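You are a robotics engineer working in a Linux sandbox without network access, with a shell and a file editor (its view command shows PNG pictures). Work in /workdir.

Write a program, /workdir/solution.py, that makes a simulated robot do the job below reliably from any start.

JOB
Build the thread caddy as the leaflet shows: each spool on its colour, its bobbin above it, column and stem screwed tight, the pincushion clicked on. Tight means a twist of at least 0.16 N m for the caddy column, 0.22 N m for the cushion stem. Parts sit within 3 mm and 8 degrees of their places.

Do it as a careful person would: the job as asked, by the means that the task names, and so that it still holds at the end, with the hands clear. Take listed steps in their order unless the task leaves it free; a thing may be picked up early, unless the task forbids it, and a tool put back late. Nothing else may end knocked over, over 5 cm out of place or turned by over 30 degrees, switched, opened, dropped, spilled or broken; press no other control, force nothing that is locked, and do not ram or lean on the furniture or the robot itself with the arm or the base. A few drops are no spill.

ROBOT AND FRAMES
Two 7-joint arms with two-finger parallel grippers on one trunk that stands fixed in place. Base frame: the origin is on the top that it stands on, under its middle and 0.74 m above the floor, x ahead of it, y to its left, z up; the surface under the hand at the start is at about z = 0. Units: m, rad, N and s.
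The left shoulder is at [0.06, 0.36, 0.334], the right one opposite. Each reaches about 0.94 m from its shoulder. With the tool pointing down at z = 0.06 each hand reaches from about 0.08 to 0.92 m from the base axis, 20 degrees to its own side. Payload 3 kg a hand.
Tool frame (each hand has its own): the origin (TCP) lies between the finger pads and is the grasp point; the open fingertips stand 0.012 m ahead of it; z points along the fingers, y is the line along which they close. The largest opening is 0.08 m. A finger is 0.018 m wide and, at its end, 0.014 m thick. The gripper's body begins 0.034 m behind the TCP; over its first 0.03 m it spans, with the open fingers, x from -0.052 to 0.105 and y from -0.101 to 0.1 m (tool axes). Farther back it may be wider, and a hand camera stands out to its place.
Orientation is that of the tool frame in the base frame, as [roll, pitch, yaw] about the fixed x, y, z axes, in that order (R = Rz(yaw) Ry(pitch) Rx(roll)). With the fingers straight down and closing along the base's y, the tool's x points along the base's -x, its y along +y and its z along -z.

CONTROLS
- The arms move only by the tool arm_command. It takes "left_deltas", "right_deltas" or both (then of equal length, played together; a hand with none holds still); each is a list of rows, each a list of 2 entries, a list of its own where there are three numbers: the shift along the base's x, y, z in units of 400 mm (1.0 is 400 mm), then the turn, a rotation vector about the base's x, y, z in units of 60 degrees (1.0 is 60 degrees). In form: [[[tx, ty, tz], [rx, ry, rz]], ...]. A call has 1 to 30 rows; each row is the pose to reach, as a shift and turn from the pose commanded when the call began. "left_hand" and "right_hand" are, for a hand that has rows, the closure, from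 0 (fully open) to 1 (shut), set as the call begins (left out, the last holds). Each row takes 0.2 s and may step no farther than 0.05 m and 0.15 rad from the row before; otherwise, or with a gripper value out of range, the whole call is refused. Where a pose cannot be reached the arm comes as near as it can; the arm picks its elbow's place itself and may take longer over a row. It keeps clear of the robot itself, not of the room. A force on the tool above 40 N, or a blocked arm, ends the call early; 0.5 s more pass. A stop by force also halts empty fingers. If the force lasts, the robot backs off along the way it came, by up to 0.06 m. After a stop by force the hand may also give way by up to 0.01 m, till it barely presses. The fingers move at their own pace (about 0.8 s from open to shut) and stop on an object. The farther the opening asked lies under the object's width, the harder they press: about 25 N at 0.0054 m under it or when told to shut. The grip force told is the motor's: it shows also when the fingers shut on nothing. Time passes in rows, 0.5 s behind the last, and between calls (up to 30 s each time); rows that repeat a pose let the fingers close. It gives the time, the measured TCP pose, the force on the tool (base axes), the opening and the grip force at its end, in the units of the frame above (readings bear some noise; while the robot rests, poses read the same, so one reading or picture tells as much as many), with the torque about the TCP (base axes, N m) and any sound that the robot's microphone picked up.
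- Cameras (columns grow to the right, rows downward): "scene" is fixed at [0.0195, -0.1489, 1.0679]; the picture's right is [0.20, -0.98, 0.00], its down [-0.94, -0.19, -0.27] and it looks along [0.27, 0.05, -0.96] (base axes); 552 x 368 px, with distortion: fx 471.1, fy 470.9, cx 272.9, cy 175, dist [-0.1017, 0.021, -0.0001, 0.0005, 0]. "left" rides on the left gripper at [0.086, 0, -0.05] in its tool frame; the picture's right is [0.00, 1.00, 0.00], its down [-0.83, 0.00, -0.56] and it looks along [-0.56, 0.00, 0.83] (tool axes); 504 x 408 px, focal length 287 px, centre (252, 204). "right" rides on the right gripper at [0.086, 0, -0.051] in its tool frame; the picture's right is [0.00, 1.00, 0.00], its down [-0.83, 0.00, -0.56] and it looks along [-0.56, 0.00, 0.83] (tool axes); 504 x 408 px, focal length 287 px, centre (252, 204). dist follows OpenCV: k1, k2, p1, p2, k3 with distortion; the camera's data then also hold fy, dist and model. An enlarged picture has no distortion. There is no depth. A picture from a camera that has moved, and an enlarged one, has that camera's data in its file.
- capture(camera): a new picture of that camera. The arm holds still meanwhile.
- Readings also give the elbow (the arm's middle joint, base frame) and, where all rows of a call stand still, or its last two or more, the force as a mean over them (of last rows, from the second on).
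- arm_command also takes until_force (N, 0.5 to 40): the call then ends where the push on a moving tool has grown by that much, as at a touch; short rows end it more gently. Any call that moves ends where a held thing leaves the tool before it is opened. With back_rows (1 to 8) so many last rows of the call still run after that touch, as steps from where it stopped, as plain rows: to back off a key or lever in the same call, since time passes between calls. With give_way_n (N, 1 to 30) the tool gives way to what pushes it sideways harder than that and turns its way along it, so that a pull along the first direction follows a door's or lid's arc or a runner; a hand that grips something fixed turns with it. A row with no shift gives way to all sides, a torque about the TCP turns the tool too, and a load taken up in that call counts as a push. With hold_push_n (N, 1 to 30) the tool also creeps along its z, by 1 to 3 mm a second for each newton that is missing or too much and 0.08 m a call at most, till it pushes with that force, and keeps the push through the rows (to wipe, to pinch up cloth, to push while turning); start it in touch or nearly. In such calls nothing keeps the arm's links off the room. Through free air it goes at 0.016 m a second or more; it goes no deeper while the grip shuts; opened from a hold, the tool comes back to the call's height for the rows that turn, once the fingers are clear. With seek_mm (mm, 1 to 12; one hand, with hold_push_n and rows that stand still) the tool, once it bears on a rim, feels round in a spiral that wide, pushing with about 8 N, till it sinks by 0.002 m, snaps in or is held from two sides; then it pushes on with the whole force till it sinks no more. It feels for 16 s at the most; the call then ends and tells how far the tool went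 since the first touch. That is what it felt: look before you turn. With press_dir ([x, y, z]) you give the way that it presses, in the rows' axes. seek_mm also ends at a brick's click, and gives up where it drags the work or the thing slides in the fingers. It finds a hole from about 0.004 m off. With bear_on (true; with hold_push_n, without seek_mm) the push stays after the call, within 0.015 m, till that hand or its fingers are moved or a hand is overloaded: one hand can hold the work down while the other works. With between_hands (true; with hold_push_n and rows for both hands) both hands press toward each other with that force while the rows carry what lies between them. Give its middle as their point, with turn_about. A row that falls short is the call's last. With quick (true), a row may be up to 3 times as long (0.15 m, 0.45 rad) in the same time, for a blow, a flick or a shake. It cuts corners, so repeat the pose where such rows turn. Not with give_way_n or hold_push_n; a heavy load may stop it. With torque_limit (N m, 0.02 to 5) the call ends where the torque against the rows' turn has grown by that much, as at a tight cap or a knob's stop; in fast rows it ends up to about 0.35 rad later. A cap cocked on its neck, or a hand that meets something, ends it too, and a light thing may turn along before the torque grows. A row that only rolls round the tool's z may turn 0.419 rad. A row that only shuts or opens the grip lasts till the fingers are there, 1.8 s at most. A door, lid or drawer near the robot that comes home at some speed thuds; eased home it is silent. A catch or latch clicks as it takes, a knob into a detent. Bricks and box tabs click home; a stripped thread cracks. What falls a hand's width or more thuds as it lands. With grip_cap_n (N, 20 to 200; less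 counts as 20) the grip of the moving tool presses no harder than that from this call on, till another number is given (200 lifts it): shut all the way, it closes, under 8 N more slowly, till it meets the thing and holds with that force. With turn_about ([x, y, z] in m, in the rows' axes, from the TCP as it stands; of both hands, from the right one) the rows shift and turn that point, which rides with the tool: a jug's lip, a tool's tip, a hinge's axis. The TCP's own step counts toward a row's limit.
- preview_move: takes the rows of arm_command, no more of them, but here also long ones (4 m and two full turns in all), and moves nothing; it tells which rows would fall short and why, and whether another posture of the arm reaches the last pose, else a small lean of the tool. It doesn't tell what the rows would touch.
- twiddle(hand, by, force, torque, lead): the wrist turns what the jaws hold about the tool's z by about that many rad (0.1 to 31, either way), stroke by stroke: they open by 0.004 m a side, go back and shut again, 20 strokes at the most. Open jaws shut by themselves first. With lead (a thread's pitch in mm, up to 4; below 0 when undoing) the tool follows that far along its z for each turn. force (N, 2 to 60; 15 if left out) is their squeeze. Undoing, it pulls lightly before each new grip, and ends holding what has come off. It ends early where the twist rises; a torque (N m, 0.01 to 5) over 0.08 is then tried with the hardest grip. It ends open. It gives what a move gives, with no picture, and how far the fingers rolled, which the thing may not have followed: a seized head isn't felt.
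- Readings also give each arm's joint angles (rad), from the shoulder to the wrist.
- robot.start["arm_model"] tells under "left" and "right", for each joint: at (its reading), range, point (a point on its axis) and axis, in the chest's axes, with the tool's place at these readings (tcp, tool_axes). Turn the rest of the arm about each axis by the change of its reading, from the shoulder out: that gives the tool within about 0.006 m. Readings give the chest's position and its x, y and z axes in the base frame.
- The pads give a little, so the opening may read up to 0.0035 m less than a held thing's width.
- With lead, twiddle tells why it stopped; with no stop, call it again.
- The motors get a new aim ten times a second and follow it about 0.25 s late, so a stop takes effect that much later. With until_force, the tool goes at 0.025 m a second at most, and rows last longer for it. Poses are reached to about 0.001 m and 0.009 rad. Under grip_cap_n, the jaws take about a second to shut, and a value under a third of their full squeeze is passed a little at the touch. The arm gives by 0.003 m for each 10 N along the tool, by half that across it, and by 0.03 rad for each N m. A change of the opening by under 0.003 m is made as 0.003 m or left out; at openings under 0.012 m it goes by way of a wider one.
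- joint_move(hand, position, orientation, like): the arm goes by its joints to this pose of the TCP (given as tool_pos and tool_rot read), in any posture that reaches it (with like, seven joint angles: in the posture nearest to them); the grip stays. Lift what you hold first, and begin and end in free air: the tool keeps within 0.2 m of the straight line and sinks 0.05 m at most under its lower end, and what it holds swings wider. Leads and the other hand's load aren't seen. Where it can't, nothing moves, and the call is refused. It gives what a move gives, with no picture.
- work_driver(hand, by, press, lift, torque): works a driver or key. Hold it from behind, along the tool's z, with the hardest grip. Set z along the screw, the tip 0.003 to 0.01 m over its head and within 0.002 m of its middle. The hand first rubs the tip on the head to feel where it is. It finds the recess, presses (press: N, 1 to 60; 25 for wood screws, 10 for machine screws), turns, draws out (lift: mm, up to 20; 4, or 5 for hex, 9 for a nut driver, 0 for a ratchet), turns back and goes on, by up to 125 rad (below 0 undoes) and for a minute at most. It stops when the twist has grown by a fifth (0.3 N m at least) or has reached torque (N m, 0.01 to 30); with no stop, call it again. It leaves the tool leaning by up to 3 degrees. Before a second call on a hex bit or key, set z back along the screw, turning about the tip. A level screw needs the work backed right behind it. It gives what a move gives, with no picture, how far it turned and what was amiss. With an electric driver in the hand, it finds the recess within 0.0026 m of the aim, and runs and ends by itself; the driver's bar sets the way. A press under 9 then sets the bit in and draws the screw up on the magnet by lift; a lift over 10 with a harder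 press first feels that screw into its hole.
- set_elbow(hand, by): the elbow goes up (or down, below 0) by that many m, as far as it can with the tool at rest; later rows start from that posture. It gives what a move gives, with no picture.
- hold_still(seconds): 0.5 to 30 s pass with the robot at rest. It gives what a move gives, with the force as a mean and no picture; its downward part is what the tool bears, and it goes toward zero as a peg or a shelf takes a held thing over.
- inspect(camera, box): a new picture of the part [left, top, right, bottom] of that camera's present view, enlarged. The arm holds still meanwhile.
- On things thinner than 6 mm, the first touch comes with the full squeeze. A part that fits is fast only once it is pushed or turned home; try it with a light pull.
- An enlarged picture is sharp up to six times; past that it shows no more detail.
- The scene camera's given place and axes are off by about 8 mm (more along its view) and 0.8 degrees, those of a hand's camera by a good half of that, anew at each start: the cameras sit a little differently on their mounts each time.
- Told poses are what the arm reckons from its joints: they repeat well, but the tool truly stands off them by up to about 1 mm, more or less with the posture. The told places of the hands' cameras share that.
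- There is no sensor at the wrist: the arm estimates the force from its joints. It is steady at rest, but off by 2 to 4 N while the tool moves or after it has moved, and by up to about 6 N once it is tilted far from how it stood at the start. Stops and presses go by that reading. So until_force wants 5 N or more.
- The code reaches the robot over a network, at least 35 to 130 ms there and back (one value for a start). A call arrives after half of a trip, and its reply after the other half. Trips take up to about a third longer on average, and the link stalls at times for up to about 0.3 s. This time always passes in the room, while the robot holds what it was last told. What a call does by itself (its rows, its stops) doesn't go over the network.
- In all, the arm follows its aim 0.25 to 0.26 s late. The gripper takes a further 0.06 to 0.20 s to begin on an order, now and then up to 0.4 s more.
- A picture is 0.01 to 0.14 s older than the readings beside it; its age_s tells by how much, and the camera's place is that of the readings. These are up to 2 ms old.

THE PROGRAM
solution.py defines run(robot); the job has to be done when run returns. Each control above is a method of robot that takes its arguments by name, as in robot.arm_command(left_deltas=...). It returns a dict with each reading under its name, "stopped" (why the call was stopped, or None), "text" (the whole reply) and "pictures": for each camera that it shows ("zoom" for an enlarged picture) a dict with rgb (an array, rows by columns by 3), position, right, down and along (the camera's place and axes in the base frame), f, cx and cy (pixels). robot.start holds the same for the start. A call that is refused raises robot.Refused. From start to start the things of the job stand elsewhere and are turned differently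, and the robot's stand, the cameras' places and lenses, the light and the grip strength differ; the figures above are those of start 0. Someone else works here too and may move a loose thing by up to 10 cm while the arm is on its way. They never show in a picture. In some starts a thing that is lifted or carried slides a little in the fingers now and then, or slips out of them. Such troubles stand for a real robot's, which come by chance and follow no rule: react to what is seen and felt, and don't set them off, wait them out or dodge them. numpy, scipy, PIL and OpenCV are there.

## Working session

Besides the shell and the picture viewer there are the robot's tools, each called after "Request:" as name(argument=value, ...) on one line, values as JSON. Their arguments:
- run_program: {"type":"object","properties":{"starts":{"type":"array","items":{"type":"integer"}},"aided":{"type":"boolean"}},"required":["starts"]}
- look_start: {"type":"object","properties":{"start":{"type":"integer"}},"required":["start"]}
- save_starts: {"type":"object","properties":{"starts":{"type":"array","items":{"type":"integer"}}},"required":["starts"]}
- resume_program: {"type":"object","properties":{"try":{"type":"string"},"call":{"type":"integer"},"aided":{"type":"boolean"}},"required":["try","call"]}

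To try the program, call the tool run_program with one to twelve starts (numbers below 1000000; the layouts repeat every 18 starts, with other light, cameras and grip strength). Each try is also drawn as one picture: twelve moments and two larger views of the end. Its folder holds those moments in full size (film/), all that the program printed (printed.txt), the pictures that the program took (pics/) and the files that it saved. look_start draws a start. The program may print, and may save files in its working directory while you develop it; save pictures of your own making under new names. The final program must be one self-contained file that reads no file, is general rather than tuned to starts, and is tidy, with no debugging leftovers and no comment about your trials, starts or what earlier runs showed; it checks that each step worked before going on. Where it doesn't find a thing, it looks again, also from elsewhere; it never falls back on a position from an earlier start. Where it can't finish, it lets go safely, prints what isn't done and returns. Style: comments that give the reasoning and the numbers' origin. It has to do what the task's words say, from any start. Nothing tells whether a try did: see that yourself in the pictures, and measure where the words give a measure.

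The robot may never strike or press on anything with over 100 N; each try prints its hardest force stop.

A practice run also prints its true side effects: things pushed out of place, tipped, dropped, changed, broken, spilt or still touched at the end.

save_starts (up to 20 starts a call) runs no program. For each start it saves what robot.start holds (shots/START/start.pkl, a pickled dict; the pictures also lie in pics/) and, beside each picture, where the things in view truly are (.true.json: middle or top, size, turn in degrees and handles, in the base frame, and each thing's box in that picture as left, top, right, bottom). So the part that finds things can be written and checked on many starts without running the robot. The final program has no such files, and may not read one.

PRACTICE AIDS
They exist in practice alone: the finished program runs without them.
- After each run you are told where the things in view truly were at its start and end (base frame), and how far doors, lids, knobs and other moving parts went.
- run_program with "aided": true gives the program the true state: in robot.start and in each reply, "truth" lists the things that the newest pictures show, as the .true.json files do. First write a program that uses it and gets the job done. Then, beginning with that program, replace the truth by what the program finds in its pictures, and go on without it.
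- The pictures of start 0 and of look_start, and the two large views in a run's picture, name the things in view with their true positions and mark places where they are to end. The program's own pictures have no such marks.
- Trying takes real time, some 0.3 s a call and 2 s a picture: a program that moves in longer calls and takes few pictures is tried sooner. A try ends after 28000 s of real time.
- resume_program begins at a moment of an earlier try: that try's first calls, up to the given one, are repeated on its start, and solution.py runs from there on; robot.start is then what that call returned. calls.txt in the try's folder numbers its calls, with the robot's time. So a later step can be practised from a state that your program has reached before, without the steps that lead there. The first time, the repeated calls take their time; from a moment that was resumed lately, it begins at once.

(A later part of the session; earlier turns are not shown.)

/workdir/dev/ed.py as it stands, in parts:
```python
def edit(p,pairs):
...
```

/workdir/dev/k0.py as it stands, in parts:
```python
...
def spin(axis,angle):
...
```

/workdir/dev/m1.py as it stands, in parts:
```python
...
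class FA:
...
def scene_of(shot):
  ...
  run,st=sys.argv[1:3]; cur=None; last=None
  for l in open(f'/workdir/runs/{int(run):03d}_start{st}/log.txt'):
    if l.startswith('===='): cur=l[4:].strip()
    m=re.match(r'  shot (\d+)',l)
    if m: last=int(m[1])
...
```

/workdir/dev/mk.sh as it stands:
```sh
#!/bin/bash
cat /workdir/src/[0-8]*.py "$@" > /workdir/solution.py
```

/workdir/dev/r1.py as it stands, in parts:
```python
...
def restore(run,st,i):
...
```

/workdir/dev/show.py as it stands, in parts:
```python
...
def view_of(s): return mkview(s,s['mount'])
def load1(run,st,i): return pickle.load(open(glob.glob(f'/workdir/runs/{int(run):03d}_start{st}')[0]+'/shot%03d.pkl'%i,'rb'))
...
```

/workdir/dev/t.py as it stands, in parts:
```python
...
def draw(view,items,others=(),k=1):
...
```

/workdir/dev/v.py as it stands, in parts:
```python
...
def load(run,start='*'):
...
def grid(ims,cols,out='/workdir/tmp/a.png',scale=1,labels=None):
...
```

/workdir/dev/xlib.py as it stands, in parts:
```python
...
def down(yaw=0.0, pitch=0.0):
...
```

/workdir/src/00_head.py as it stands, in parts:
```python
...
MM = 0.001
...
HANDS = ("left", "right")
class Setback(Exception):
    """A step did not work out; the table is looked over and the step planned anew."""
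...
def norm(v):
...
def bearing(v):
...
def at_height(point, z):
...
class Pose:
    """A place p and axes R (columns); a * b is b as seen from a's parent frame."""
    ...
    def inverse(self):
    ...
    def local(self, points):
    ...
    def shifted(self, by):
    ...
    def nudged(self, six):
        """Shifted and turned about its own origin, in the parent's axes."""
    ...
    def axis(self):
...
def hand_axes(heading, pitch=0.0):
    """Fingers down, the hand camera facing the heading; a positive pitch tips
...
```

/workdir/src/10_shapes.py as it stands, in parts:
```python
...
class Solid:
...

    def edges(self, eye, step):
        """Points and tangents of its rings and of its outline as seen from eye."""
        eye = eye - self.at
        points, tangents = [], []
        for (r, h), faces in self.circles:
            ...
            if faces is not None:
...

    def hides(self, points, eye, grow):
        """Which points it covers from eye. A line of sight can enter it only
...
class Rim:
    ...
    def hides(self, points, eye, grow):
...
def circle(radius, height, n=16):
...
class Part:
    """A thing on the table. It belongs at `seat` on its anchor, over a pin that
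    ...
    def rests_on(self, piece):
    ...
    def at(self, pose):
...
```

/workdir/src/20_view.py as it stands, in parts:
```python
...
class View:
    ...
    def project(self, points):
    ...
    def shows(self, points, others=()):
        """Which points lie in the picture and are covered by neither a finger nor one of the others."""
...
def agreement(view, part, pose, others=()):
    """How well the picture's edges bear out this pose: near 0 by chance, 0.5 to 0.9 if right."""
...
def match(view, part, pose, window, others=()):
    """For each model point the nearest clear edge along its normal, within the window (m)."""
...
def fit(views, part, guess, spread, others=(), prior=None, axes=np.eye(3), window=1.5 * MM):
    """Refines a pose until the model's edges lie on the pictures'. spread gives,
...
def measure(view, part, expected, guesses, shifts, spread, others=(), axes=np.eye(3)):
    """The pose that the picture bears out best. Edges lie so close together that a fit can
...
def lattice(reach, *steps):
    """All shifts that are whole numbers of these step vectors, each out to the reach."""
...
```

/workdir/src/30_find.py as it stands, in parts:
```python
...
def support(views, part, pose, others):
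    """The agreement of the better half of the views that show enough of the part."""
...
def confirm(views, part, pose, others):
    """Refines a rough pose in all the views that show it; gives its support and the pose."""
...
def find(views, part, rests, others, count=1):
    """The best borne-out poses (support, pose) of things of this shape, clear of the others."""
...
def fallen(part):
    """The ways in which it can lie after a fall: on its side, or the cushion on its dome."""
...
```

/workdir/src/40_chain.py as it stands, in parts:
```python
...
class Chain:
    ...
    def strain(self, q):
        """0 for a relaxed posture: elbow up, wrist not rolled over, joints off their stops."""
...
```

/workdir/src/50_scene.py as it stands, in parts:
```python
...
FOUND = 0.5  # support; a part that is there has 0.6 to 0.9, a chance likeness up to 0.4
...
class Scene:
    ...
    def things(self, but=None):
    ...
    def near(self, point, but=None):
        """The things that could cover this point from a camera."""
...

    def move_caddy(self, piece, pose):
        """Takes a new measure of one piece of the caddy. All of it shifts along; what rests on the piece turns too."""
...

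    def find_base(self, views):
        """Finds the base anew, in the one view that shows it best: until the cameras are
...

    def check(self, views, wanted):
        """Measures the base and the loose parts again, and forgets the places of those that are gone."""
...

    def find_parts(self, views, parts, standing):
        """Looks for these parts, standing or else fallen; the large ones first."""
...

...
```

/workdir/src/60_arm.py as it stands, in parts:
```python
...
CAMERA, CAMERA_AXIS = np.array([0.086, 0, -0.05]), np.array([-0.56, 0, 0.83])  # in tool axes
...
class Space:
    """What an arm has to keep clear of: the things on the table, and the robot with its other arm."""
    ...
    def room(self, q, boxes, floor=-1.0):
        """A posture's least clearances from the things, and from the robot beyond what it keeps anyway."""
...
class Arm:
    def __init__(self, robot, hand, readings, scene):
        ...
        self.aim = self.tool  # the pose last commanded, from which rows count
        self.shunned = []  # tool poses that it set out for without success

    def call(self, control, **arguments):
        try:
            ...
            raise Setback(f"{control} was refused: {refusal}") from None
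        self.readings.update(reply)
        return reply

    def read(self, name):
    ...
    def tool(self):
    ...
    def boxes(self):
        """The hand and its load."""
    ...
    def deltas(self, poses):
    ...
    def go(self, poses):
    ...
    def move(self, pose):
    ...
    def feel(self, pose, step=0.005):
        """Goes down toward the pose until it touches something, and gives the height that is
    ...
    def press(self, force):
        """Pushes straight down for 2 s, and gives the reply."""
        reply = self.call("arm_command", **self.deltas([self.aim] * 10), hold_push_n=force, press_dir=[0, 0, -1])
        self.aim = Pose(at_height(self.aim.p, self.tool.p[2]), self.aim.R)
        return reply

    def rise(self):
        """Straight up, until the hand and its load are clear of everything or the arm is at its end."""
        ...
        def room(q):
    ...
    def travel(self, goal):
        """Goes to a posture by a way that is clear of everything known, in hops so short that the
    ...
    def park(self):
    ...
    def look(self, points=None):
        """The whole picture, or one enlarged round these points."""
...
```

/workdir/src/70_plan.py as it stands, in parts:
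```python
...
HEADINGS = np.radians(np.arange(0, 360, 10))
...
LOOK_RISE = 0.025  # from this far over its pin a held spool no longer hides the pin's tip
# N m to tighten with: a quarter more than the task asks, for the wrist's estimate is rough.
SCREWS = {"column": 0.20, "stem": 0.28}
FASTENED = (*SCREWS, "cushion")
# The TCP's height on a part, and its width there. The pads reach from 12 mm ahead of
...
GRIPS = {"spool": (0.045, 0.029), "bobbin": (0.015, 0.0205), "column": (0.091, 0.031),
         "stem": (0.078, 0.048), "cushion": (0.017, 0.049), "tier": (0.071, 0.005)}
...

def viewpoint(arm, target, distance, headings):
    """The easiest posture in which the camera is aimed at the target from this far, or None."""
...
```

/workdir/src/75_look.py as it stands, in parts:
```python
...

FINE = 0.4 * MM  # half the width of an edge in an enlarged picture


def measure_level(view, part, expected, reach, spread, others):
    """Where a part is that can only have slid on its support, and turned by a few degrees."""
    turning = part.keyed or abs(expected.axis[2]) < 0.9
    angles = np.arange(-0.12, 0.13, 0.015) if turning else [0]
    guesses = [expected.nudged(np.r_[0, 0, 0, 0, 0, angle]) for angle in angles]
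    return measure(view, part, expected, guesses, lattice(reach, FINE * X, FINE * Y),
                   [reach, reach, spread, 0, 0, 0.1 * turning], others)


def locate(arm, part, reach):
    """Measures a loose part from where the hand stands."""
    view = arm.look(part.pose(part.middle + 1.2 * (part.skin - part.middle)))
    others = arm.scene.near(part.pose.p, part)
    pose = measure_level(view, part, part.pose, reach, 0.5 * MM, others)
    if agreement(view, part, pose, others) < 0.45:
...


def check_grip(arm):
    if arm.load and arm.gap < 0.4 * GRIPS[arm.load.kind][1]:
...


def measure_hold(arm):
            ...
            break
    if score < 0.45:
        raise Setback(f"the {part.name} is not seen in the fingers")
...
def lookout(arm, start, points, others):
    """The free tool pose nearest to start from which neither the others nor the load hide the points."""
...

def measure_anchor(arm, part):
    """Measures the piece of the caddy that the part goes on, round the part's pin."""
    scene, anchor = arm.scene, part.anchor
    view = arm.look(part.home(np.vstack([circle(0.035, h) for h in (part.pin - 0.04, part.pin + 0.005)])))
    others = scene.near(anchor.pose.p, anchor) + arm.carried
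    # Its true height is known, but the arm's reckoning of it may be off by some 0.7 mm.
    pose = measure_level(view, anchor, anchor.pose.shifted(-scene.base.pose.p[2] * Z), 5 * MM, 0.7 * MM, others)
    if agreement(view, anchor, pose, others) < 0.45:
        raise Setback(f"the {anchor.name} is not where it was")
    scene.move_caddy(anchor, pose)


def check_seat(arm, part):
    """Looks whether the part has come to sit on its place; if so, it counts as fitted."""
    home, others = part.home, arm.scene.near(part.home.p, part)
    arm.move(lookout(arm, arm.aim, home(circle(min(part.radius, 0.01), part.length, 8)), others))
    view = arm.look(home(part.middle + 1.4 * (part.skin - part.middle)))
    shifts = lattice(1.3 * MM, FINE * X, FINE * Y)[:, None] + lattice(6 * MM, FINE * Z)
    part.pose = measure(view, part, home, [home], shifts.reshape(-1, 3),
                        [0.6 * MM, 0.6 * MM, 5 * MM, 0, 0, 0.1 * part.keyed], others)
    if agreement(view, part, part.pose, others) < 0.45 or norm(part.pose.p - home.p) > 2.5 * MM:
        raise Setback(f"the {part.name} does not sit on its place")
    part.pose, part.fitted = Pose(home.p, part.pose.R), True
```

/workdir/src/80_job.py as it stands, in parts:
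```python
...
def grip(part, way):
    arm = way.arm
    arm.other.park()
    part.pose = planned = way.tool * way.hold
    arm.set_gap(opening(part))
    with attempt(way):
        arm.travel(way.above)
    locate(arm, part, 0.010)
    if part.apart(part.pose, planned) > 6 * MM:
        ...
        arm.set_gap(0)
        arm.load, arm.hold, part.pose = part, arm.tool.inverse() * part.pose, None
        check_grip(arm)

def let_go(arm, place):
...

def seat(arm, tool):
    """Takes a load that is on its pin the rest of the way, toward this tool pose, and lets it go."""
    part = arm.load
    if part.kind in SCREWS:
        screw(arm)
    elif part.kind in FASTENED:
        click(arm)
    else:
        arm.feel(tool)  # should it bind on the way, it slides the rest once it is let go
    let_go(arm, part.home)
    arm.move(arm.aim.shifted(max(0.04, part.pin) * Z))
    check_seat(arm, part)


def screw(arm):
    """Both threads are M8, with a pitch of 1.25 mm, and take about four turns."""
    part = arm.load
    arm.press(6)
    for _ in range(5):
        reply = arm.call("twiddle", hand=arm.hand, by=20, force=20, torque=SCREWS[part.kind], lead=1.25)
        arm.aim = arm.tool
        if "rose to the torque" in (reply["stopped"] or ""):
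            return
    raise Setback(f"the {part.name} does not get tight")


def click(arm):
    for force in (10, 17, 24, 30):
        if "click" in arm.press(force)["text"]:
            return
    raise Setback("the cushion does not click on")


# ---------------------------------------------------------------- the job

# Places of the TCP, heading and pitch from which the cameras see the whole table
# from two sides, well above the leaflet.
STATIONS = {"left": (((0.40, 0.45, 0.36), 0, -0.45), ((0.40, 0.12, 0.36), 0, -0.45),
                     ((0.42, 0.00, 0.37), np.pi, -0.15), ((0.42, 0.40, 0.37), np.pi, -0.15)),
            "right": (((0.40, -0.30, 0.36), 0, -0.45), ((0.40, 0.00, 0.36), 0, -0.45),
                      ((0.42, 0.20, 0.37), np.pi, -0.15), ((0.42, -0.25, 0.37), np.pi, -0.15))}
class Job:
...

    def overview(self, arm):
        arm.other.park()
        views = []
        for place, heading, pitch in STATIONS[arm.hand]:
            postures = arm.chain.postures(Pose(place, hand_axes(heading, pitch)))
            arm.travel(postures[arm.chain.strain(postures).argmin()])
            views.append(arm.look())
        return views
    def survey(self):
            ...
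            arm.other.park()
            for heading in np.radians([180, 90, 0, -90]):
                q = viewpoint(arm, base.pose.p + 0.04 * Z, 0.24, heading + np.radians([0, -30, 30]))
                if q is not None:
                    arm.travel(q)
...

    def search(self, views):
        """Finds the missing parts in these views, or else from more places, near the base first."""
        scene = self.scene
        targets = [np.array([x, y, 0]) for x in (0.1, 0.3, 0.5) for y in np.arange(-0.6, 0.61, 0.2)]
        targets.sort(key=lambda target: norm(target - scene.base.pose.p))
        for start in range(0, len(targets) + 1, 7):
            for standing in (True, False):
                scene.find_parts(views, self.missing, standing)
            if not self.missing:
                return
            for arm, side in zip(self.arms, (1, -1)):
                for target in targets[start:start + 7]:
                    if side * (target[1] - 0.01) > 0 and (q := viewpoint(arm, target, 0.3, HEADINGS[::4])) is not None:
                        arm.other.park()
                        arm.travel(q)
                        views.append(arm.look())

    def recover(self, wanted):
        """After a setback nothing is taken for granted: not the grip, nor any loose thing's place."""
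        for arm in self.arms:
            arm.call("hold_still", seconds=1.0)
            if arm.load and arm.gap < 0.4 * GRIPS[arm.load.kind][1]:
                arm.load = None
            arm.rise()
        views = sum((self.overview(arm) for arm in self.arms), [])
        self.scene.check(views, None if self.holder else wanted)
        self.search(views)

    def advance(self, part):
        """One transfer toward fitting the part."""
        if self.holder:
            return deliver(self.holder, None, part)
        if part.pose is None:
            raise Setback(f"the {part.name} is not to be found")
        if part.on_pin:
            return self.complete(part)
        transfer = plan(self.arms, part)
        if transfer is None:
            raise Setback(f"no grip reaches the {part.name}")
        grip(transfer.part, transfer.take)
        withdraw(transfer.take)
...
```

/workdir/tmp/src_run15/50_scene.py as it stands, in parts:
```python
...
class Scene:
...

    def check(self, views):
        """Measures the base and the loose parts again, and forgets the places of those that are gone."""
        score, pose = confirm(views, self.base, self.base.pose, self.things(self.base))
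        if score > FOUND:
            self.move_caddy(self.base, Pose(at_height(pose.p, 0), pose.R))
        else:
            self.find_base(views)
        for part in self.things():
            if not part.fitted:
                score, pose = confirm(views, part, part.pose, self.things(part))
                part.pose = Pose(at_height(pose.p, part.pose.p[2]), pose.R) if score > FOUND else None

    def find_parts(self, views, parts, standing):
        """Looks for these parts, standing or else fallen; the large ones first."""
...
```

```bash
cd /workdir; head -30 runs/018_start22/printed.txt | cut -c1-330
```

```text
['stopped', 'text', 'time', 'left_tool_pos', 'left_tool_rot', 'left_ft_force', 'left_mean force', 'left_moment', 'left_finger_gap', 'left_grasp_force', 'left_joint angles', 'left_elbow', 'right_tool_pos', 'right_tool_rot', 'right_ft_force', 'right_mean force', 'right_moment', 'right_finger_gap', 'right_grasp_force', 'right_joint
  truth [('caddy tier', -84.0), ('caddy column', 162.0)] 16
rz 0.000 yaw -74.60 M [0.12, -0.12, 0.06] F [-0.3, -0.2, -1.5] gap 0.045 q7 -0.405  []
rz 0.000 yaw -74.60 M [0.09, -0.13, 0.06] F [-0.3, 0.0, -1.3] gap 0.0284 q7 -0.405  []
rz 0.000 yaw -74.60 M [0.09, -0.14, 0.06] F [-0.4, 0.1, -1.4] gap 0.0284 q7 -0.405  []
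rz -0.004 yaw -74.60 M [0.09, -0.13, 0.07] F [-0.3, 0.0, -1.5] gap 0.0284 q7 -0.405  []
rz -0.004 yaw -74.60 M [0.12, -0.13, 0.06] F [-0.4, -0.2, -1.5] gap 0.0284 q7 -0.405  []
rz -0.004 yaw -74.77 M [0.1, -0.14, 0.25] F [-0.3, -0.1, -1.4] gap 0.0284 q7 -0.403  []
rz -0.004 yaw -74.89 M [0.1, -0.14, 0.27] F [-0.3, -0.1, -1.2] gap 0.0284 q7 -0.4  []
rz -0.004 yaw -75.11 M [0.08, -0.14, 0.28] F [-0.2, 0.2, -1.3] gap 0.0284 q7 -0.398  []
rz -0.004 yaw -75.17 M [0.11, -0.13, 0.27] F [-0.2, -0.1, -1.3] gap 0.0284 q7 -0.396  []
rz -0.004 yaw -75.29 M [0.1, -0.12, 0.27] F [-0.2, -0.1, -1.2] gap 0.0284 q7 -0.394  []
rz -0.004 yaw -76.03 M [0.17, -0.12, 0.29] F [0.2, -0.6, -0.8] gap 0.0284 q7 -0.384  []
rz -0.004 yaw -76.03 M [0.18, -0.1, 0.28] F [0.3, -0.7, -0.8] gap 0.0284 q7 -0.384  []
rz -0.004 yaw -76.09 M [0.17, -0.12, 0.29] F [0.3, -0.5, -0.9] gap 0.0284 q7 -0.382  []
  truth [('caddy tier', -84.0), ('caddy column', 160.0)] 16
rz -0.004 yaw -76.72 M [0.12, -0.05, 0.23] F [0.6, -0.4, -0.3] gap 0.0284 q7 -0.372  []
rz -0.004 yaw -76.72 M [0.13, -0.06, 0.22] F [0.5, -0.4, -0.5] gap 0.0284 q7 -0.372  []
rz -0.004 yaw -76.78 M [0.13, -0.06, 0.27] F [0.7, -0.6, -0.4] gap 0.0284 q7 -0.37  []
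rz -0.004 yaw -77.41 M [0.13, -0.01, 0.29] F [1.1, -0.5, -0.7] gap 0.0284 q7 -0.361  []
rz -0.004 yaw -77.41 M [0.12, 0.0, 0.29] F [1.1, -0.3, -0.8] gap 0.0284 q7 -0.361  []
rz -0.004 yaw -77.41 M [0.14, 0.01, 0.29] F [1.2, -0.5, -0.8] gap 0.0284 q7 -0.361  []
rz -0.004 yaw -77.98 M [0.21, -0.07, 0.31] F [0.2, -1.4, -1.2] gap 0.0284 q7 -0.351  []
rz -0.004 yaw -77.98 M [0.2, -0.06, 0.3] F [0.2, -1.5, -1.1] gap 0.0284 q7 -0.351  []
rz -0.004 yaw -78.09 M [0.19, -0.04, 0.32] F [0.3, -1.4, -1.1] gap 0.0284 q7 -0.351  []
rz -0.004 yaw -78.67 M [0.2, -0.01, 0.29] F [0.8, -1.3, -0.4] gap 0.0284 q7 -0.34  []
  truth [('caddy tier', -84.0), ('caddy column', 158.0)] 16
rz -0.015 yaw -79.24 M [0.27, -0.04, 0.31] F [0.7, -1.9, 0.1] gap 0.0284 q7 -0.332  []
rz -0.015 yaw -80.33 M [0.14, -0.06, 0.3] F [0.8, -0.8, -0.6] gap 0.0284 q7 -0.314  []
rz -0.015 yaw -81.19 M [0.18, -0.16, 0.31] F [0.0, -1.1, -0.3] gap 0.0284 q7 -0.3  []
```

```bash
cd /workdir; cat > dev/e11.py <<'E'


def run(robot):
    s=robot.start
    hand=min(HANDS,key=lambda h:s[h+'_tool_pos'][2])
    def say(tag,r):
        R=Rotation.from_euler('xyz',r[hand+'_tool_rot']).as_matrix()
        print(f"{tag} t{r['time']:.0f} yaw {np.degrees(bearing(R[:,0])):.2f} Mz {r[hand+'_moment'][2]} gap {r[hand+'_finger_gap']} g {r[hand+'_grasp_force']}",r['stopped'] or '',[l for l in r['text'].split('\n') if not l.startswith(('left','right','chest','time','head'))])
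        return r
    def cmd(rz,n=3,**k): return say(f'rz {rz}',robot.arm_command(**{hand+'_deltas':[[[0,0,0],[0,0,rz/(np.pi/3)*(i+1)/n]] for i in range(n)]},**k))
    def truth():
        r=robot.inspect(camera=hand,box=[210,170,294,238])
        print('  truth',[(t['name'],t['yaw'],t['centre']) for t in r.get('truth',[]) if 'column' in t['name']])
    truth()
    cmd(0,grip_cap_n=20)
    say('tw .32 cap20',robot.twiddle(hand=hand,by=1,force=20,torque=.32,lead=1.25)); truth()
    say('tw .32 cap20',robot.twiddle(hand=hand,by=20,force=20,torque=.32,lead=1.25)); truth()
    cmd(0,grip_cap_n=200)
    say('tw .32',robot.twiddle(hand=hand,by=1,force=20,torque=.32,lead=1.25)); truth()
    say('tw .9',robot.twiddle(hand=hand,by=1,force=20,torque=.9,lead=1.25)); truth()
E
dev/mk.sh dev/e11.py
```

```text
(no output)
```

Request:
resume_program(try="017_start22", call=104, aided=true)

```text
start 22: the program ran to its end; ended at 347 s after 11 calls; force stops 0; side effects: none; picture: runs/019_start22/film.png
truly, at the start (base frame, m): caddy tier middle [0.385, -0.035, 0.043], turned -84.0 degrees; silk spool middle [0.282, 0.074, 0.029], turned -84.0 degrees; silk bobbin middle [0.194, 0.485, 0.01], turned -88.0 degrees; silk spool middle [0.37, 0.441, 0.029], turned -88.0 degrees; silk bobbin middle [0.281, 0.024, 0.01], turned 1.0 degrees; silk spool middle [0.291, 0.592, 0.029], turned -88.0 degrees; silk spool middle [0.296, 0.436, 0.029], turned -88.0 degrees; silk bobbin middle [0.24, 0.007, 0.01], turned 5.0 degrees; silk spool middle [0.341, 0.083, 0.029], turned -84.0 degrees; silk bobbin middle [0.191, 0.592, 0.01], turned -88.0 degrees; silk spool middle [0.293, 0.514, 0.029], turned -88.0 degrees; silk spool middle [0.24, 0.562, 0.029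], turned -88.0 degrees; silk bobbin middle [0.242, 0.413, 0.01], turned 52.0 degrees; silk spool middle [0.243, 0.467, 0.029], turned -88.0 degrees; silk bobbin middle [0.187, 0.538, 0.01], turned -88.0 degrees; caddy column middle [0.369, 0.596, 0.065], turned -88.0 degrees
truly, at the end (base frame, m): caddy tier middle [0.385, -0.035, 0.043], turned -84.0 degrees; silk spool middle [0.282, 0.074, 0.029], turned -84.0 degrees; silk bobbin middle [0.194, 0.485, 0.01], turned -88.0 degrees; silk spool middle [0.37, 0.441, 0.029], turned -88.0 degrees; silk bobbin middle [0.281, 0.024, 0.01], turned 1.0 degrees; silk spool middle [0.291, 0.592, 0.029], turned -88.0 degrees; silk spool middle [0.296, 0.436, 0.029], turned -88.0 degrees; silk bobbin middle [0.24, 0.007, 0.01], turned 5.0 degrees; silk spool middle [0.341, 0.083, 0.029], turned -84.0 degrees; silk bobbin middle [0.191, 0.592, 0.01], turned -88.0 degrees; silk spool middle [0.293, 0.514, 0.029], turned -88.0 degrees; silk spool middle [0.24, 0.562, 0.029], turned -88.0 degrees; silk bobbin middle [0.242, 0.413, 0.01], turned 52.0 degrees; silk spool middle [0.243, 0.467, 0.029], turned -88.0 degrees; silk bobbin middle [0.187, 0.538, 0.01], turned -88.0 degrees; caddy column middle [0.252, 0.252, 0.083], turned 149.0 degrees
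  truth [('caddy column', 162.0, [0.252, 0.252, 0.083])]
rz 0 t276 yaw -74.60 Mz 0.06 gap 0.045 g 0.1  []
tw .32 cap20 t292 yaw -95.28 Mz 0.17 gap 0.0454 g 0.0  ['fingers rolled: 0.995', 'strokes: 2']
  truth [('caddy column', 149.0, [0.252, 0.252, 0.083])]
tw .32 cap20 t321 yaw -88.29 Mz -0.11 gap 0.0457 g 0.1 the twist at the wrist rose to the torque asked for ['fingers rolled: 2.967', 'strokes: 4', 'stopped: the twist at the wrist rose to the torque asked for']
  truth [('caddy column', 149.0, [0.252, 0.252, 0.083])]
rz 0 t322 yaw -88.29 Mz -0.11 gap 0.0457 g 0.1  []
tw .32 t339 yaw -150.63 Mz -0.04 gap 0.045 g 0.1  ['fingers rolled: 0.995', 'strokes: 2']
  truth [('caddy column', 149.0, [0.252, 0.252, 0.083])]
tw .9 t347 yaw 151.89 Mz 0.02 gap 0.045 g 0.1  ['fingers rolled: 0.995', 'strokes: 1']
  truth [('caddy column', 149.0, [0.252, 0.252, 0.083])]
```

```bash
cd /workdir; grep -h -B9 -A1 "left the tool" runs/01[2-5]_start*/log.txt | grep -v TEXT | cut -c1-150 | head -40; python3 dev/sm.py 15 22 20 | cut -c1-150 | grep -E "##|!"
```

```text
  c218 t402 l arm_c  -> [ 346.6 -154.2   78.9] gap 37.9 F[-1.2  1.1  1.1] g0  
  shot 52 f 623
  LOCATE 0.76 red spool [345.7 -155.4 4.2 | ax 0.0 0.0 | yaw -0.6]
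  c220 t403 l arm_c  -> [ 346.3 -155.5   70.9] gap 37.9 F[ 0.1 -0.9  1.4] g0  
  c221 t404 l arm_c  -> [ 346.5 -155.3   70.8] gap 37.9 F[-0.8  0.   1.8] g0  
  c222 t405 l arm_c  -> [ 345.4 -155.5   72.1] gap 37.9 F[-0.7 -0.3  2.3] g0  
  c223 t406 l arm_c {'until_force': 7} -> [ 345.6 -155.6   50.2] gap 37.9 F[-2.   0.   3.2] g0  
  FEEL left 1.0
  c224 t407 l arm_c {'left_hand': 1.0} -> [ 345.7 -155.6   49. ] gap 27.7 F[-2.1 -1.   3.1] g25  
  c225 t408 l arm_c  -> [ 345.7 -154.8  134.6] gap 0.0 F[-2.   1.3  1.9] g19  stopped in row 4 (left hand): the held thing left the tool; the commande
  SETBACK in advance : the left hand did not get through
## 015_start20
red spool       94s L0.62 H0.74/3 A0.85/1 S0.77 0.3 0.3 0.5     feel 1.0 0.5 0.1 -0.3 Fxy 4 Fz 4 N:l 1.71   !
yellow bobbin  683s L0.86 H  - /0 A  - /0 S  -                  feel  Fxy 5 Fz 4  REF3  !!!!!!!!!!!!
## 015_start22
```

Request:
save_starts(starts=[22])

```text
shots/22: start.pkl, pics/000_scene.true.json, pics/000_right.true.json, pics/000_left.true.json
```

```bash
cd /workdir/dev && python3 - <<'E'
from ed import edit
edit('10_shapes.py',[('''    def edges(self, eye, step):
        """Points and tangents of its rings''','''    def moved(self, to):
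        twin = copy.copy(self)
        twin.at = to
        return twin

    def edges(self, eye, step):
        """Points and tangents of its rings''')])
edit('50_scene.py',[('''    def move_caddy(self, piece, pose):''','''    def assembly(self, piece):
        """A piece of the caddy with all that is fitted on it, as one part."""
        whole = piece.at(piece.pose)
        whole.solids = [solid.moved(piece.pose.local(p.pose(solid.at)))
                        for p in self.things() if p.fitted and p.rests_on(piece) for solid in p.solids]
        return whole

    def move_caddy(self, piece, pose):'''),
(("    def check(self, views, wanted):","    def find_parts("),'''    def check(self, views):
        """Measures the base and the loose parts again, and forgets the places of those that are gone."""
        score, pose = confirm(views, self.base, self.base.pose, self.things(self.base))
        if score > FOUND:
            self.move_caddy(self.base, Pose(at_height(pose.p, 0), pose.R))
        else:
            self.find_base(views)
        for part in self.things():
            if not (part.fitted or part.on_pin):
                score, pose = confirm(views, part, part.pose, self.things(part))
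                part.pose = Pose(at_height(pose.p, part.pose.p[2]), pose.R) if score > FOUND else None

''')])
edit('60_arm.py',[('''        self.shunned = []  # tool poses that it set out for without success
''','''        self.shunned = []  # tool poses that it set out for without success
        self.heard = ""  # the sounds since it last gripped something
'''),
('''        self.readings.update(reply)
''','''        self.readings.update(reply)
        self.heard += reply["text"].partition("heard:")[2]
'''),
('''        """Pushes straight down for 2 s, and gives the reply."""
        reply = self.call("arm_command", **self.deltas([self.aim] * 10), hold_push_n=force, press_dir=[0, 0, -1])
        self.aim = Pose(at_height(self.aim.p, self.tool.p[2]), self.aim.R)
        return reply
''','''        """Pushes straight down for 2 s; the push stays on."""
        self.call("arm_command", **self.deltas([self.aim] * 10), hold_push_n=force, press_dir=[0, 0, -1])
        self.aim = Pose(at_height(self.aim.p, self.tool.p[2]), self.aim.R)
''')])
edit('75_look.py',[
(("def measure_level(","def locate("),'''def measure_level(view, part, expected, reach, spread, others):
    """Where a part is that can only have slid and turned on its support."""
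    turning = part.keyed or abs(expected.axis[2]) < 0.9
    angles = np.arange(-0.26, 0.27, 0.02) if turning else [0]
    guesses = [expected.nudged(np.r_[0, 0, 0, 0, 0, angle]) for angle in angles]
    pose = measure(view, part, expected, guesses, lattice(reach, FINE * X, FINE * Y),
                   [reach, reach, spread, 0, 0, 0.2 * turning], others)
    if agreement(view, part, pose, others) < SEEN:
        raise Setback(f"the {part.name} is not where it was")
    return pose


'''),
("FINE = 0.4 * MM  # half the width of an edge in an enlarged picture\n","FINE = 0.4 * MM  # half the width of an edge in an enlarged picture\nSEEN = 0.45  # agreement; from close by, a part that is there has 0.6 or more, a chance likeness up to 0.3\n"),
(("    others = arm.scene.near(part.pose.p, part)\n","def check_grip"),'''    part.pose = measure_level(view, part, part.pose, reach, 0.5 * MM, arm.scene.near(part.pose.p, part))


'''),
("    if score < 0.45:","    if score < SEEN:"),
(("def measure_anchor(",None),'''def measure_anchor(arm, part):
    """Measures the piece of the caddy that the part goes on, round the part's pin. The
    whole assembly can't be mistaken, but its parts have play; so the piece alone has the last word."""
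    scene, anchor = arm.scene, part.anchor
    view = arm.look(part.home(np.vstack([circle(0.035, h) for h in (part.pin - 0.04, part.pin + 0.005)])))
    carrier = anchor if anchor.keyed else anchor.anchor
    others = [p for p in scene.near(anchor.pose.p) if not (p.fitted and p.rests_on(carrier))] + arm.carried
    # Its true height is known, but the arm's reckoning of it may be off by some 0.7 mm.
    expected = carrier.pose.shifted(-scene.base.pose.p[2] * Z)
    scene.move_caddy(carrier, measure_level(view, scene.assembly(carrier), expected, 4 * MM, 0.7 * MM, others))
    others = scene.near(anchor.pose.p, anchor) + arm.carried
    spread = [0.5 * MM, 0.5 * MM, 0.3 * MM, 0, 0, 0.01 * anchor.keyed]
    scene.move_caddy(anchor, fit([view], anchor, anchor.pose, spread, others, window=0.6 * MM))


def top_of(part):
    return part.home(circle(min(part.radius, 0.01), part.length, 8))


def look_at_pin(arm, part):
    """How the part sits on its pin, or None if it isn't there."""
    home, others = part.home, arm.scene.near(part.home.p, part)
    view = arm.look(home(part.middle + 1.4 * (part.skin - part.middle)))
    shifts = lattice(1.3 * MM, FINE * X, FINE * Y)[:, None] + lattice(6 * MM, FINE * Z)
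    pose = measure(view, part, home, [home], shifts.reshape(-1, 3),
                   [0.6 * MM, 0.6 * MM, 5 * MM, 0, 0, 0.1 * part.keyed], others)
    return pose if agreement(view, part, pose, others) > SEEN else None


def check_seat(arm, part):
    """Looks whether the part has come to sit on its place; if so, it counts as fitted."""
    arm.move(lookout(arm, arm.aim, top_of(part), arm.scene.near(part.home.p, part)))
    part.pose = look_at_pin(arm, part)
    if part.pose is None or norm(part.pose.p - part.home.p) > 2.5 * MM:
        raise Setback(f"the {part.name} does not sit on its place")
    part.pose, part.fitted = Pose(part.home.p, part.pose.R), True


''')])
E
cat > m2.py <<'E'
from m1 import *
run,st=sys.argv[1:3]; cur=None; last=None
for l in open(f'/workdir/runs/{int(run):03d}_start{st}/log.txt'):
    if l.startswith('===='): cur=l[4:].strip()
    m=re.match(r'  shot (\d+)',l)
    if m: last=int(m[1])
    if 'ANCHOR' not in l: continue
    s=load1(run,st,last); sc=scene_of(s); a=FA(s,sc); N={p.name:p for p in sc.parts}; part=N[cur]
    a.load=N[s['load'][0]]; a.hold=Pose(*s['load'][1:]); t=time.time()
    rec=[]; _m=T_.measure_level
    def ml(v,p,*x):
        r=_m(v,p,*x); rec.append((r,agreement(v,p,r,x[-1]))); return r
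    T_.measure_level=ml
    try: measure_anchor(a,part)
    except Setback as e: print(last,cur,'FAIL'); continue
    finally: T_.measure_level=_m
    pp=part.anchor
    print(last,f'{cur:14}',s['cam'][0],f'whole {rec[0][1]:.2f}',rec[0][0].p[:2]*1000,'own %.2f'%agreement(a.v,pp,pp.pose,sc.near(pp.pose.p,pp)+a.carried),pp.pose.p*1000,'%.1f'%np.degrees(bearing(pp.pose.R[:,0])),f'{time.time()-t:.1f}s | old',re.sub(r'\| ax.*\|','',l.strip()[7:]))
E
(OMP_NUM_THREADS=1 timeout 550 python3 m2.py 17 22 > ../tmp/p1.txt &) ; OMP_NUM_THREADS=1 timeout 550 python3 m2.py 17 5; sleep 2; tail -9 ../tmp/p1.txt
```

```text
21 column         l whole 0.92 [310.75  79.45] own 0.92 [310.76  79.45   0.26] -2.3 0.9s | old 0.92 [310.8 79.4 0.2  yaw -2.3]
28 teal spool     r whole 0.83 [310.88  78.88] own 0.85 [310.86  78.92  -0.11] -2.1 1.4s | old 0.85 [310.8 79.0 -0.4  yaw -2.2]
35 green spool    r whole 0.79 [311.09  78.87] own 0.82 [311.1   78.86  -0.54] -2.3 1.6s | old 0.82 [311.0 78.8 -0.4  yaw -2.3]
42 yellow spool   r whole 0.83 [311.01  79.01] own 0.89 [311.04  79.01  -0.03] -2.4 2.1s | old 0.89 [311.0 79.0 -0.0  yaw -2.4]
49 orange spool   l whole 0.85 [310.69  79.32] own 0.92 [310.68  79.27  -0.31] -2.4 2.3s | old 0.92 [310.6 79.2 -0.5  yaw -2.4]
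56 red spool      l whole 0.74 [310.67  79.69] own 0.86 [310.61  79.7   -0.33] -2.3 2.7s | old 0.86 [310.6 79.7 -0.4  yaw -2.3]
64 teal bobbin    r whole 0.62 [310.57  79.4 ] own 0.80 [310.75  79.31  -0.22] -2.4 3.2s | old 0.81 [310.9 79.1 0.1  yaw -2.4]
71 green bobbin   l whole 0.74 [310.51  79.29] own 0.84 [310.74  79.18  -0.26] -2.2 3.6s | old 0.84 [310.8 79.1 -0.3  yaw -2.2]
78 yellow bobbin  l whole 0.79 [310.37  79.6 ] own 0.83 [310.3   79.59  -0.14] -2.3 4.1s | old 0.83 [310.3 79.6 -0.2  yaw -2.3]
85 orange bobbin  l whole 0.76 [310.71  79.27] own 0.85 [310.81  79.2    0.01] -2.2 4.2s | old 0.85 [310.8 79.1 -0.2  yaw -2.2]
92 red bobbin     r whole 0.63 [311.  79.] own 0.78 [311.    79.01  -0.16] -1.9 4.9s | old 0.78 [311.0 79.0 -0.1  yaw -1.8]
99 tier           l whole 0.64 [310.76  79.36] own 0.71 [310.75  79.35  22.19] -2.4 4.8s | old 0.70 [310.8 79.4 22.2  yaw -1.8]
106 stem           r whole 0.88 [311.5   78.86] own 0.88 [311.58  78.86 109.83] -1.9 1.1s | old 0.88 [311.5 78.9 109.9  yaw -1.9]
113 pink spool     r whole 0.78 [311.17  78.94] own 0.94 [311.29  78.89 109.96] -4.3 0.9s | old 0.94 [311.3 79.0 109.7  yaw -4.7]
120 purple spool   r whole 0.84 [311.41  78.92] own 0.92 [311.42  78.89 109.8 ] -4.6 1.1s | old 0.92 [311.4 78.9 109.8  yaw -4.6]
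127 blue spool     r whole 0.78 [311.38  78.65] own 0.93 [311.38  78.65 109.9 ] -4.7 1.4s | old 0.94 [311.4 78.6 109.9  yaw -4.7]
134 pink bobbin    r whole 0.73 [310.8   79.28] own 0.97 [311.32  78.98 109.72] -4.6 1.7s | old 0.96 [311.3 79.0 109.7  yaw -4.4]
141 purple bobbin  r whole 0.74 [311.36  79.  ] own 0.65 [311.39  79.06 109.75] -4.8 3.1s | old 0.67 [309.5 82.1 109.1  yaw -4.6]
143 purple bobbin  r whole 0.75 [311.28  79.07] own 0.66 [311.33  79.13 109.81] -4.8 3.0s | old 0.70 [309.5 82.4 108.7  yaw -4.8]
145 purple bobbin  r whole 0.74 [311.3   78.93] own 0.66 [311.34  78.96 109.78] -4.8 3.1s | old 0.68 [309.5 82.0 109.0  yaw -4.7]
147 purple bobbin  r whole 0.74 [311.46  79.02] own 0.65 [311.5   79.08 109.6 ] -4.8 3.1s | old 0.68 [309.7 82.2 108.8  yaw -4.7]
149 purple bobbin  r whole 0.74 [311.23  78.95] own 0.65 [311.28  78.98 109.88] -4.9 3.0s | old 0.70 [309.4 82.5 108.4  yaw -4.9]
151 purple bobbin  r whole 0.74 [311.31  78.95] own 0.66 [311.37  78.96 109.81] -4.8 3.1s | old 0.65 [310.6 79.9 110.1  yaw -4.5]
158 blue bobbin    r whole 0.75 [311.56  78.79] own 0.63 [311.56  78.76 109.46] -4.9 3.3s | old 0.63 [311.7 78.7 109.5  yaw -4.6]
165 cushion        l whole 0.71 [310.78  79.41] own 0.65 [310.55  79.37 135.94] -4.9 3.0s | old 0.64 [310.5 79.4 135.8  yaw -4.6]
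122 red bobbin     r whole 0.72 [251.73 252.47] own 0.90 [252.03 252.05  -0.13] 6.3 4.8s | old 0.90 [252.0 251.9 -0.3  yaw 6.2]
129 tier           r whole 0.78 [252.17 251.94] own 0.73 [252.22 252.03  22.06] 5.6 4.5s | old 0.73 [252.2 252.1 22.2  yaw 6.2]
136 stem           r whole 0.86 [252.13 251.85] own 0.86 [252.14 251.84 110.52] 6.1 1.1s | old 0.86 [252.1 251.8 110.5  yaw 6.1]
143 pink spool     r whole 0.80 [252.1  251.71] own 0.94 [252.1  251.72 110.14] -6.1 0.9s | old 0.75 [252.1 251.7 110.2  yaw 0.2]
145 pink spool     r whole 0.82 [252.26 251.74] own 0.95 [252.26 251.76 110.  ] -6.1 0.9s | old 0.95 [252.3 251.8 110.0  yaw -6.1]
152 purple spool   l whole 0.89 [252.05 251.98] own 0.92 [252.08 251.93 109.26] -6.1 1.2s | old 0.92 [252.1 251.9 109.3  yaw -6.1]
169 pink bobbin    l whole 0.71 [251.83 251.45] own 0.83 [251.96 251.56 109.51] -5.6 2.0s | old 0.83 [252.0 251.6 109.4  yaw -5.6]
176 purple bobbin  l whole 0.70 [252.16 251.96] own 0.95 [252.18 251.92 109.33] -5.7 2.1s | old 0.95 [252.2 251.9 109.3  yaw -5.7]
183 blue bobbin    r whole 0.52 [252.36 252.07] own 0.63 [252.38 252.05 109.79] -5.9 3.2s | old 0.63 [252.4 252.0 109.7  yaw -5.9]
```

```bash
cd /workdir/dev && python3 - <<'E'
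from ed import edit
edit('70_plan.py',[('''# N m to tighten with: a quarter more than the task asks, for the wrist's estimate is rough.
SCREWS = {"column": 0.20, "stem": 0.28}
''','''# N m that the wrist has to feel: a quarter more than the task asks, for its estimate is rough.
SCREWS = {"column": 0.20, "stem": 0.28}
'''),
(("def viewpoint(",None),'''def viewpoint(arm, points, distance, headings, others=()):
    """The easiest posture in which the camera is aimed at the points from this far, past the others; or None."""
    space, options = Space(arm), []
    for heading, pitch in itertools.product(headings, (0, -0.25, 0.25, -0.5)):
        axes = hand_axes(heading, pitch)
        tool = Pose(points.mean(0) - axes @ (CAMERA + distance * CAMERA_AXIS), axes)
        postures = arm.chain.postures(tool)
        if len(postures) and not any(o.hides(points, tool(CAMERA), o.pose, MM).any() for o in others):
            q = postures[arm.chain.strain(postures).argmin()]
            if space.room(q, arm.boxes(), arm.scene.safe_level).min() > 0.02:
                options.append((arm.chain.strain(q) + abs(pitch), q))
    return min(options, key=lambda o: o[0])[1] if options else None


''')])
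edit('80_job.py',[
('''        arm.load, arm.hold, part.pose = part, arm.tool.inverse() * part.pose, None
''','''        arm.load, arm.hold, arm.heard, part.pose = part, arm.tool.inverse() * part.pose, "", None
'''),
(("def seat(arm, tool):","# ---------------------------------------------------------------- the job"),'''def seat(arm, tool):
    """Takes a load that is on its pin the rest of the way, toward this tool pose, and lets it go."""
    part = arm.load
    try:
        if part.kind in SCREWS:
            screw(arm)
        elif part.kind in FASTENED:
            click(arm)
        else:
            arm.feel(tool)  # should it bind on the way, it slides the rest once it is let go
    finally:
        let_go(arm, part.home)  # in any case, or the hand might lift the whole caddy by it
    arm.move(arm.aim.shifted(max(0.04, part.pin) * Z))
    check_seat(arm, part)


def screw(arm):
    """Both threads are M8, with a pitch of 1.25 mm, and take about four turns."""
    def twiddle(by, torque):
        reply = arm.call("twiddle", hand=arm.hand, by=by, force=20, torque=torque, lead=1.25)
        arm.aim = arm.tool
        return "rose to the torque" in (reply["stopped"] or "")

    part = arm.load
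    arm.press(6)
    if not any(twiddle(30, SCREWS[part.kind]) for _ in range(4)):
        raise Setback(f"the {part.name} does not get tight")
    # The twist builds up over the last 50 degrees. One more stroke takes up the rest of
    # them; else the stem would later turn the column on, and the tier with it.
    twiddle(1, 0.32)


def click(arm):
    """Presses ever harder until the catch is heard, then eases off so that the arm won't spring down."""
    def clicked(force):
        arm.press(force)
        return "snap" in arm.heard or "click" in arm.heard

    done = any(clicked(force) for force in (12, 18, 24, 30, 30))
    arm.press(4)
    if not done:
        raise Setback("the cushion does not click on")


'''),
("q = viewpoint(arm, base.pose.p + 0.04 * Z, 0.24,","q = viewpoint(arm, base.pose([0.04 * Z]), 0.24,"),
(("    def search(self, views):","    def advance(self, part):"),'''    def search(self, views):
        """Finds the missing parts in these views, or else from more places, near the base first."""
        scene = self.scene
        targets = [np.array([x, y, 0]) for x in (0.1, 0.3, 0.5) for y in np.arange(-0.6, 0.61, 0.2)]
        targets.sort(key=lambda target: norm(target - scene.base.pose.p))
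        for start in range(0, len(targets) + 1, 7):
            for standing in (True, False):
                scene.find_parts(views, self.missing, standing)
            if not self.missing:
                return
            for arm, side in zip(self.arms, (1, -1)):
                for target in (t for t in targets[start:start + 7] if side * (t[1] - 0.01) > 0):
                    if self.visit(arm, viewpoint(arm, target[None], 0.3, HEADINGS[::4])):
                        views.append(arm.look())

    def check_pin(self, part):
        """Looks from close by whether the part is on its pin; from afar, a bare dot can pass for it."""
        others = self.scene.near(part.home.p, part)
        for distance, arm in itertools.product((0.18, 0.22, 0.28), self.arms):
            if not arm.load and self.visit(arm, viewpoint(arm, top_of(part), distance, HEADINGS[::2], others)):
                part.pose = look_at_pin(arm, part)
                return

    def recover(self, wanted):
        """After a setback nothing is taken for granted: not the grip, nor any loose thing's place."""
        self.arms[0].call("hold_still", seconds=1.0)
        for arm in self.arms:
            if arm.load and arm.gap < 0.4 * GRIPS[arm.load.kind][1]:
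                arm.load = None
        if wanted in self.missing:
            wanted.pose = wanted.home  # it may have slid down its pin, so the hands keep clear until that is known
        for arm in self.arms:
            arm.rise()
        views = sum((self.overview(arm) for arm in self.arms), [])
        self.scene.check(views)
        if wanted.on_pin:
            self.check_pin(wanted)
        self.search(views)

'''),
('''    def overview(self, arm):
        arm.other.park()
        views = []
        for place, heading, pitch in STATIONS[arm.hand]:
            postures = arm.chain.postures(Pose(place, hand_axes(heading, pitch)))
            arm.travel(postures[arm.chain.strain(postures).argmin()])
''','''    def visit(self, arm, posture):
        """Takes the arm to the posture, if there is one; the other arm makes way."""
        if posture is not None:
            arm.other.park()
            arm.travel(posture)
        return posture is not None

    def overview(self, arm):
        views = []
        for place, heading, pitch in STATIONS[arm.hand]:
            postures = arm.chain.postures(Pose(place, hand_axes(heading, pitch)))
            self.visit(arm, postures[arm.chain.strain(postures).argmin()])
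'''),
('''            arm.other.park()
            for heading in np.radians([180, 90, 0, -90]):
                q = viewpoint(arm, base.pose([0.04 * Z]), 0.24, heading + np.radians([0, -30, 30]))
                if q is not None:
                    arm.travel(q)
''','''            for heading in np.radians([180, 90, 0, -90]):
                if self.visit(arm, viewpoint(arm, base.pose([0.04 * Z]), 0.24, heading + np.radians([0, -30, 30]))):
'''),
])
E
cat > f1.py <<'E'
from r1 import *
from show import view_of
# find a missing part in a run's overview shots: RUN START first name
run,st,i0=map(int,sys.argv[1:4])
sc,arms,a=restore(run,st,i0); V=[view_of(load1(run,st,i)) for i in range(i0,i0+8)]
N={p.name:p for p in sc.parts}; miss=[N[n] for n in sys.argv[4:]]
for p in miss: p.pose=None; p.fitted=False
import t as T_
_f=T_.find
def fd(v,part,rests,*a):
    r=_f(v,part,rests,*a); print('  find',part.kind,len(rests),[(round(s,2),p(part.middle)*1000) for s,p in r]); return r
T_.find=fd
t0=time.time()
for standing in (True,False): sc.find_parts(V,miss,standing)
for p in miss: print(p.name,p.pose and (p.pose(p.middle)*1000,np.degrees(bearing(p.pose.axis))))
print(time.time()-t0,[(t['name'],t['centre'],t['yaw'],t['tilt']) for t in load1(run,st,i0)['truth'] if t['tilt']>5])
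E
OMP_NUM_THREADS=1 timeout 550 python3 f1.py 17 22 156 "blue spool"
```

```text
  find spool 1 [(np.float64(0.11), array([251.11, -66.3 ,  26.7 ]))]
  find spool 18 [(np.float64(0.37), array([318.08, 539.87,  17.67]))]
blue spool None
6.602248191833496 [('silk spool', [0.317, 0.539, 0.019], -41.0, 90)]
```

```bash
cd /workdir/dev && cat > f2.py <<'E'
from r1 import *
from show import view_of
run,st,i0=17,22,156
sc,arms,a=restore(run,st,i0); V=[view_of(load1(run,st,i)) for i in range(i0,i0+8)]
part=Part('spool'); 
pose=Pose(0*Z,spin(Z,np.radians(float(sys.argv[1])))@spin(Y,np.pi/2)); pose=pose.shifted(np.array([.317,.539,.0185])-pose(part.middle))
s,p2=confirm(V,part,pose,sc.things()); print(s,p2(part.middle),np.degrees(bearing(p2.axis)))
r=find(V,part,fallen(part),sc.things(),3); print([(s,p(part.middle)*1000,np.degrees(bearing(p.axis))) for s,p in r])
ims=[]
for v in V:
    if v.shows(pose(part.middle)[None])[0]:
        c=v.project(pose(part.middle)).astype(int); k=5
        print(agreement(v,part,p2),[(round(s,2),np.degrees(bearing(p.axis)).round()) for s,p in search(v,part,fallen(part),6) if norm(p(part.middle)-pose(part.middle))<.02])
        for items in ([],[(part,p2)]):
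            im=np.pad(draw(v,items,k=k),((200,200),(200,200),(0,0))); ims.append(im[c[1]*k:c[1]*k+400,c[0]*k:c[0]*k+400])
grid(ims,4,scale=.8)
E
OMP_NUM_THREADS=1 timeout 550 python3 f2.py -41
```

```text
0.06831316950975089 [0.32 0.54 0.02] -40.884586491062926
[(np.float64(0.3724287187929472), array([318.08, 539.87,  17.67]), np.float64(41.96415135940964)), (np.float64(0.20134520039684042), array([ 442.72, -147.6 ,   15.38]), np.float64(90.79484349492348)), (np.float64(0.17185815248504538), array([256.32, 132.36,  17.47]), np.float64(88.3400418898717))]
0.1152424641725659 [(np.float32(0.5), np.float64(40.0))]
0.011739622946478833 [(np.float32(0.48), np.float64(50.0)), (np.float32(0.45), np.float64(20.0))]
0.03902107605627663 [(np.float32(0.5), np.float64(60.0)), (np.float32(0.47), np.float64(20.0))]
```

View /workdir/tmp/a.png

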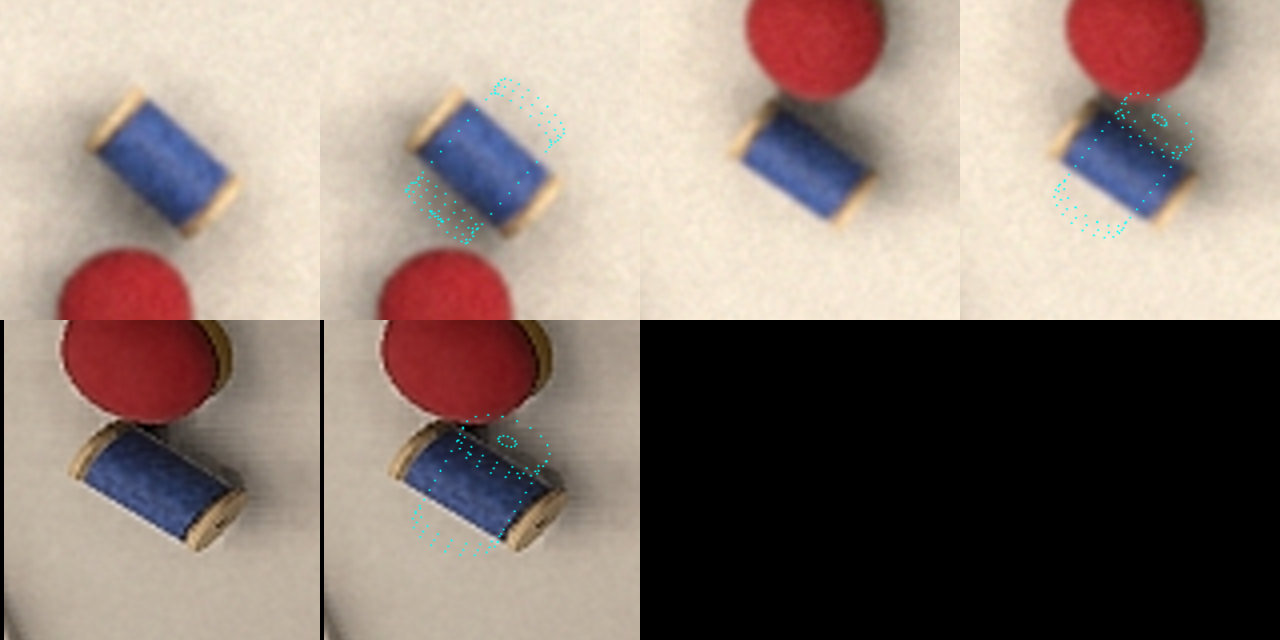

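```bash
cd /workdir/dev && OMP_NUM_THREADS=1 timeout 550 python3 f2.py 49
```

```text
0.4466156054169061 [0.32 0.54 0.02] 49.91894905604526
[(np.float64(0.3724287187929472), array([318.08, 539.87,  17.67]), np.float64(41.96415135940964)), (np.float64(0.20134520039684042), array([ 442.72, -147.6 ,   15.38]), np.float64(90.79484349492348)), (np.float64(0.17185815248504538), array([256.32, 132.36,  17.47]), np.float64(88.3400418898717))]
0.3697814214446853 [(np.float32(0.5), np.float64(40.0))]
0.38813635322435014 [(np.float32(0.48), np.float64(50.0)), (np.float32(0.45), np.float64(20.0))]
0.5027900664990955 [(np.float32(0.5), np.float64(60.0)), (np.float32(0.47), np.float64(20.0))]
```

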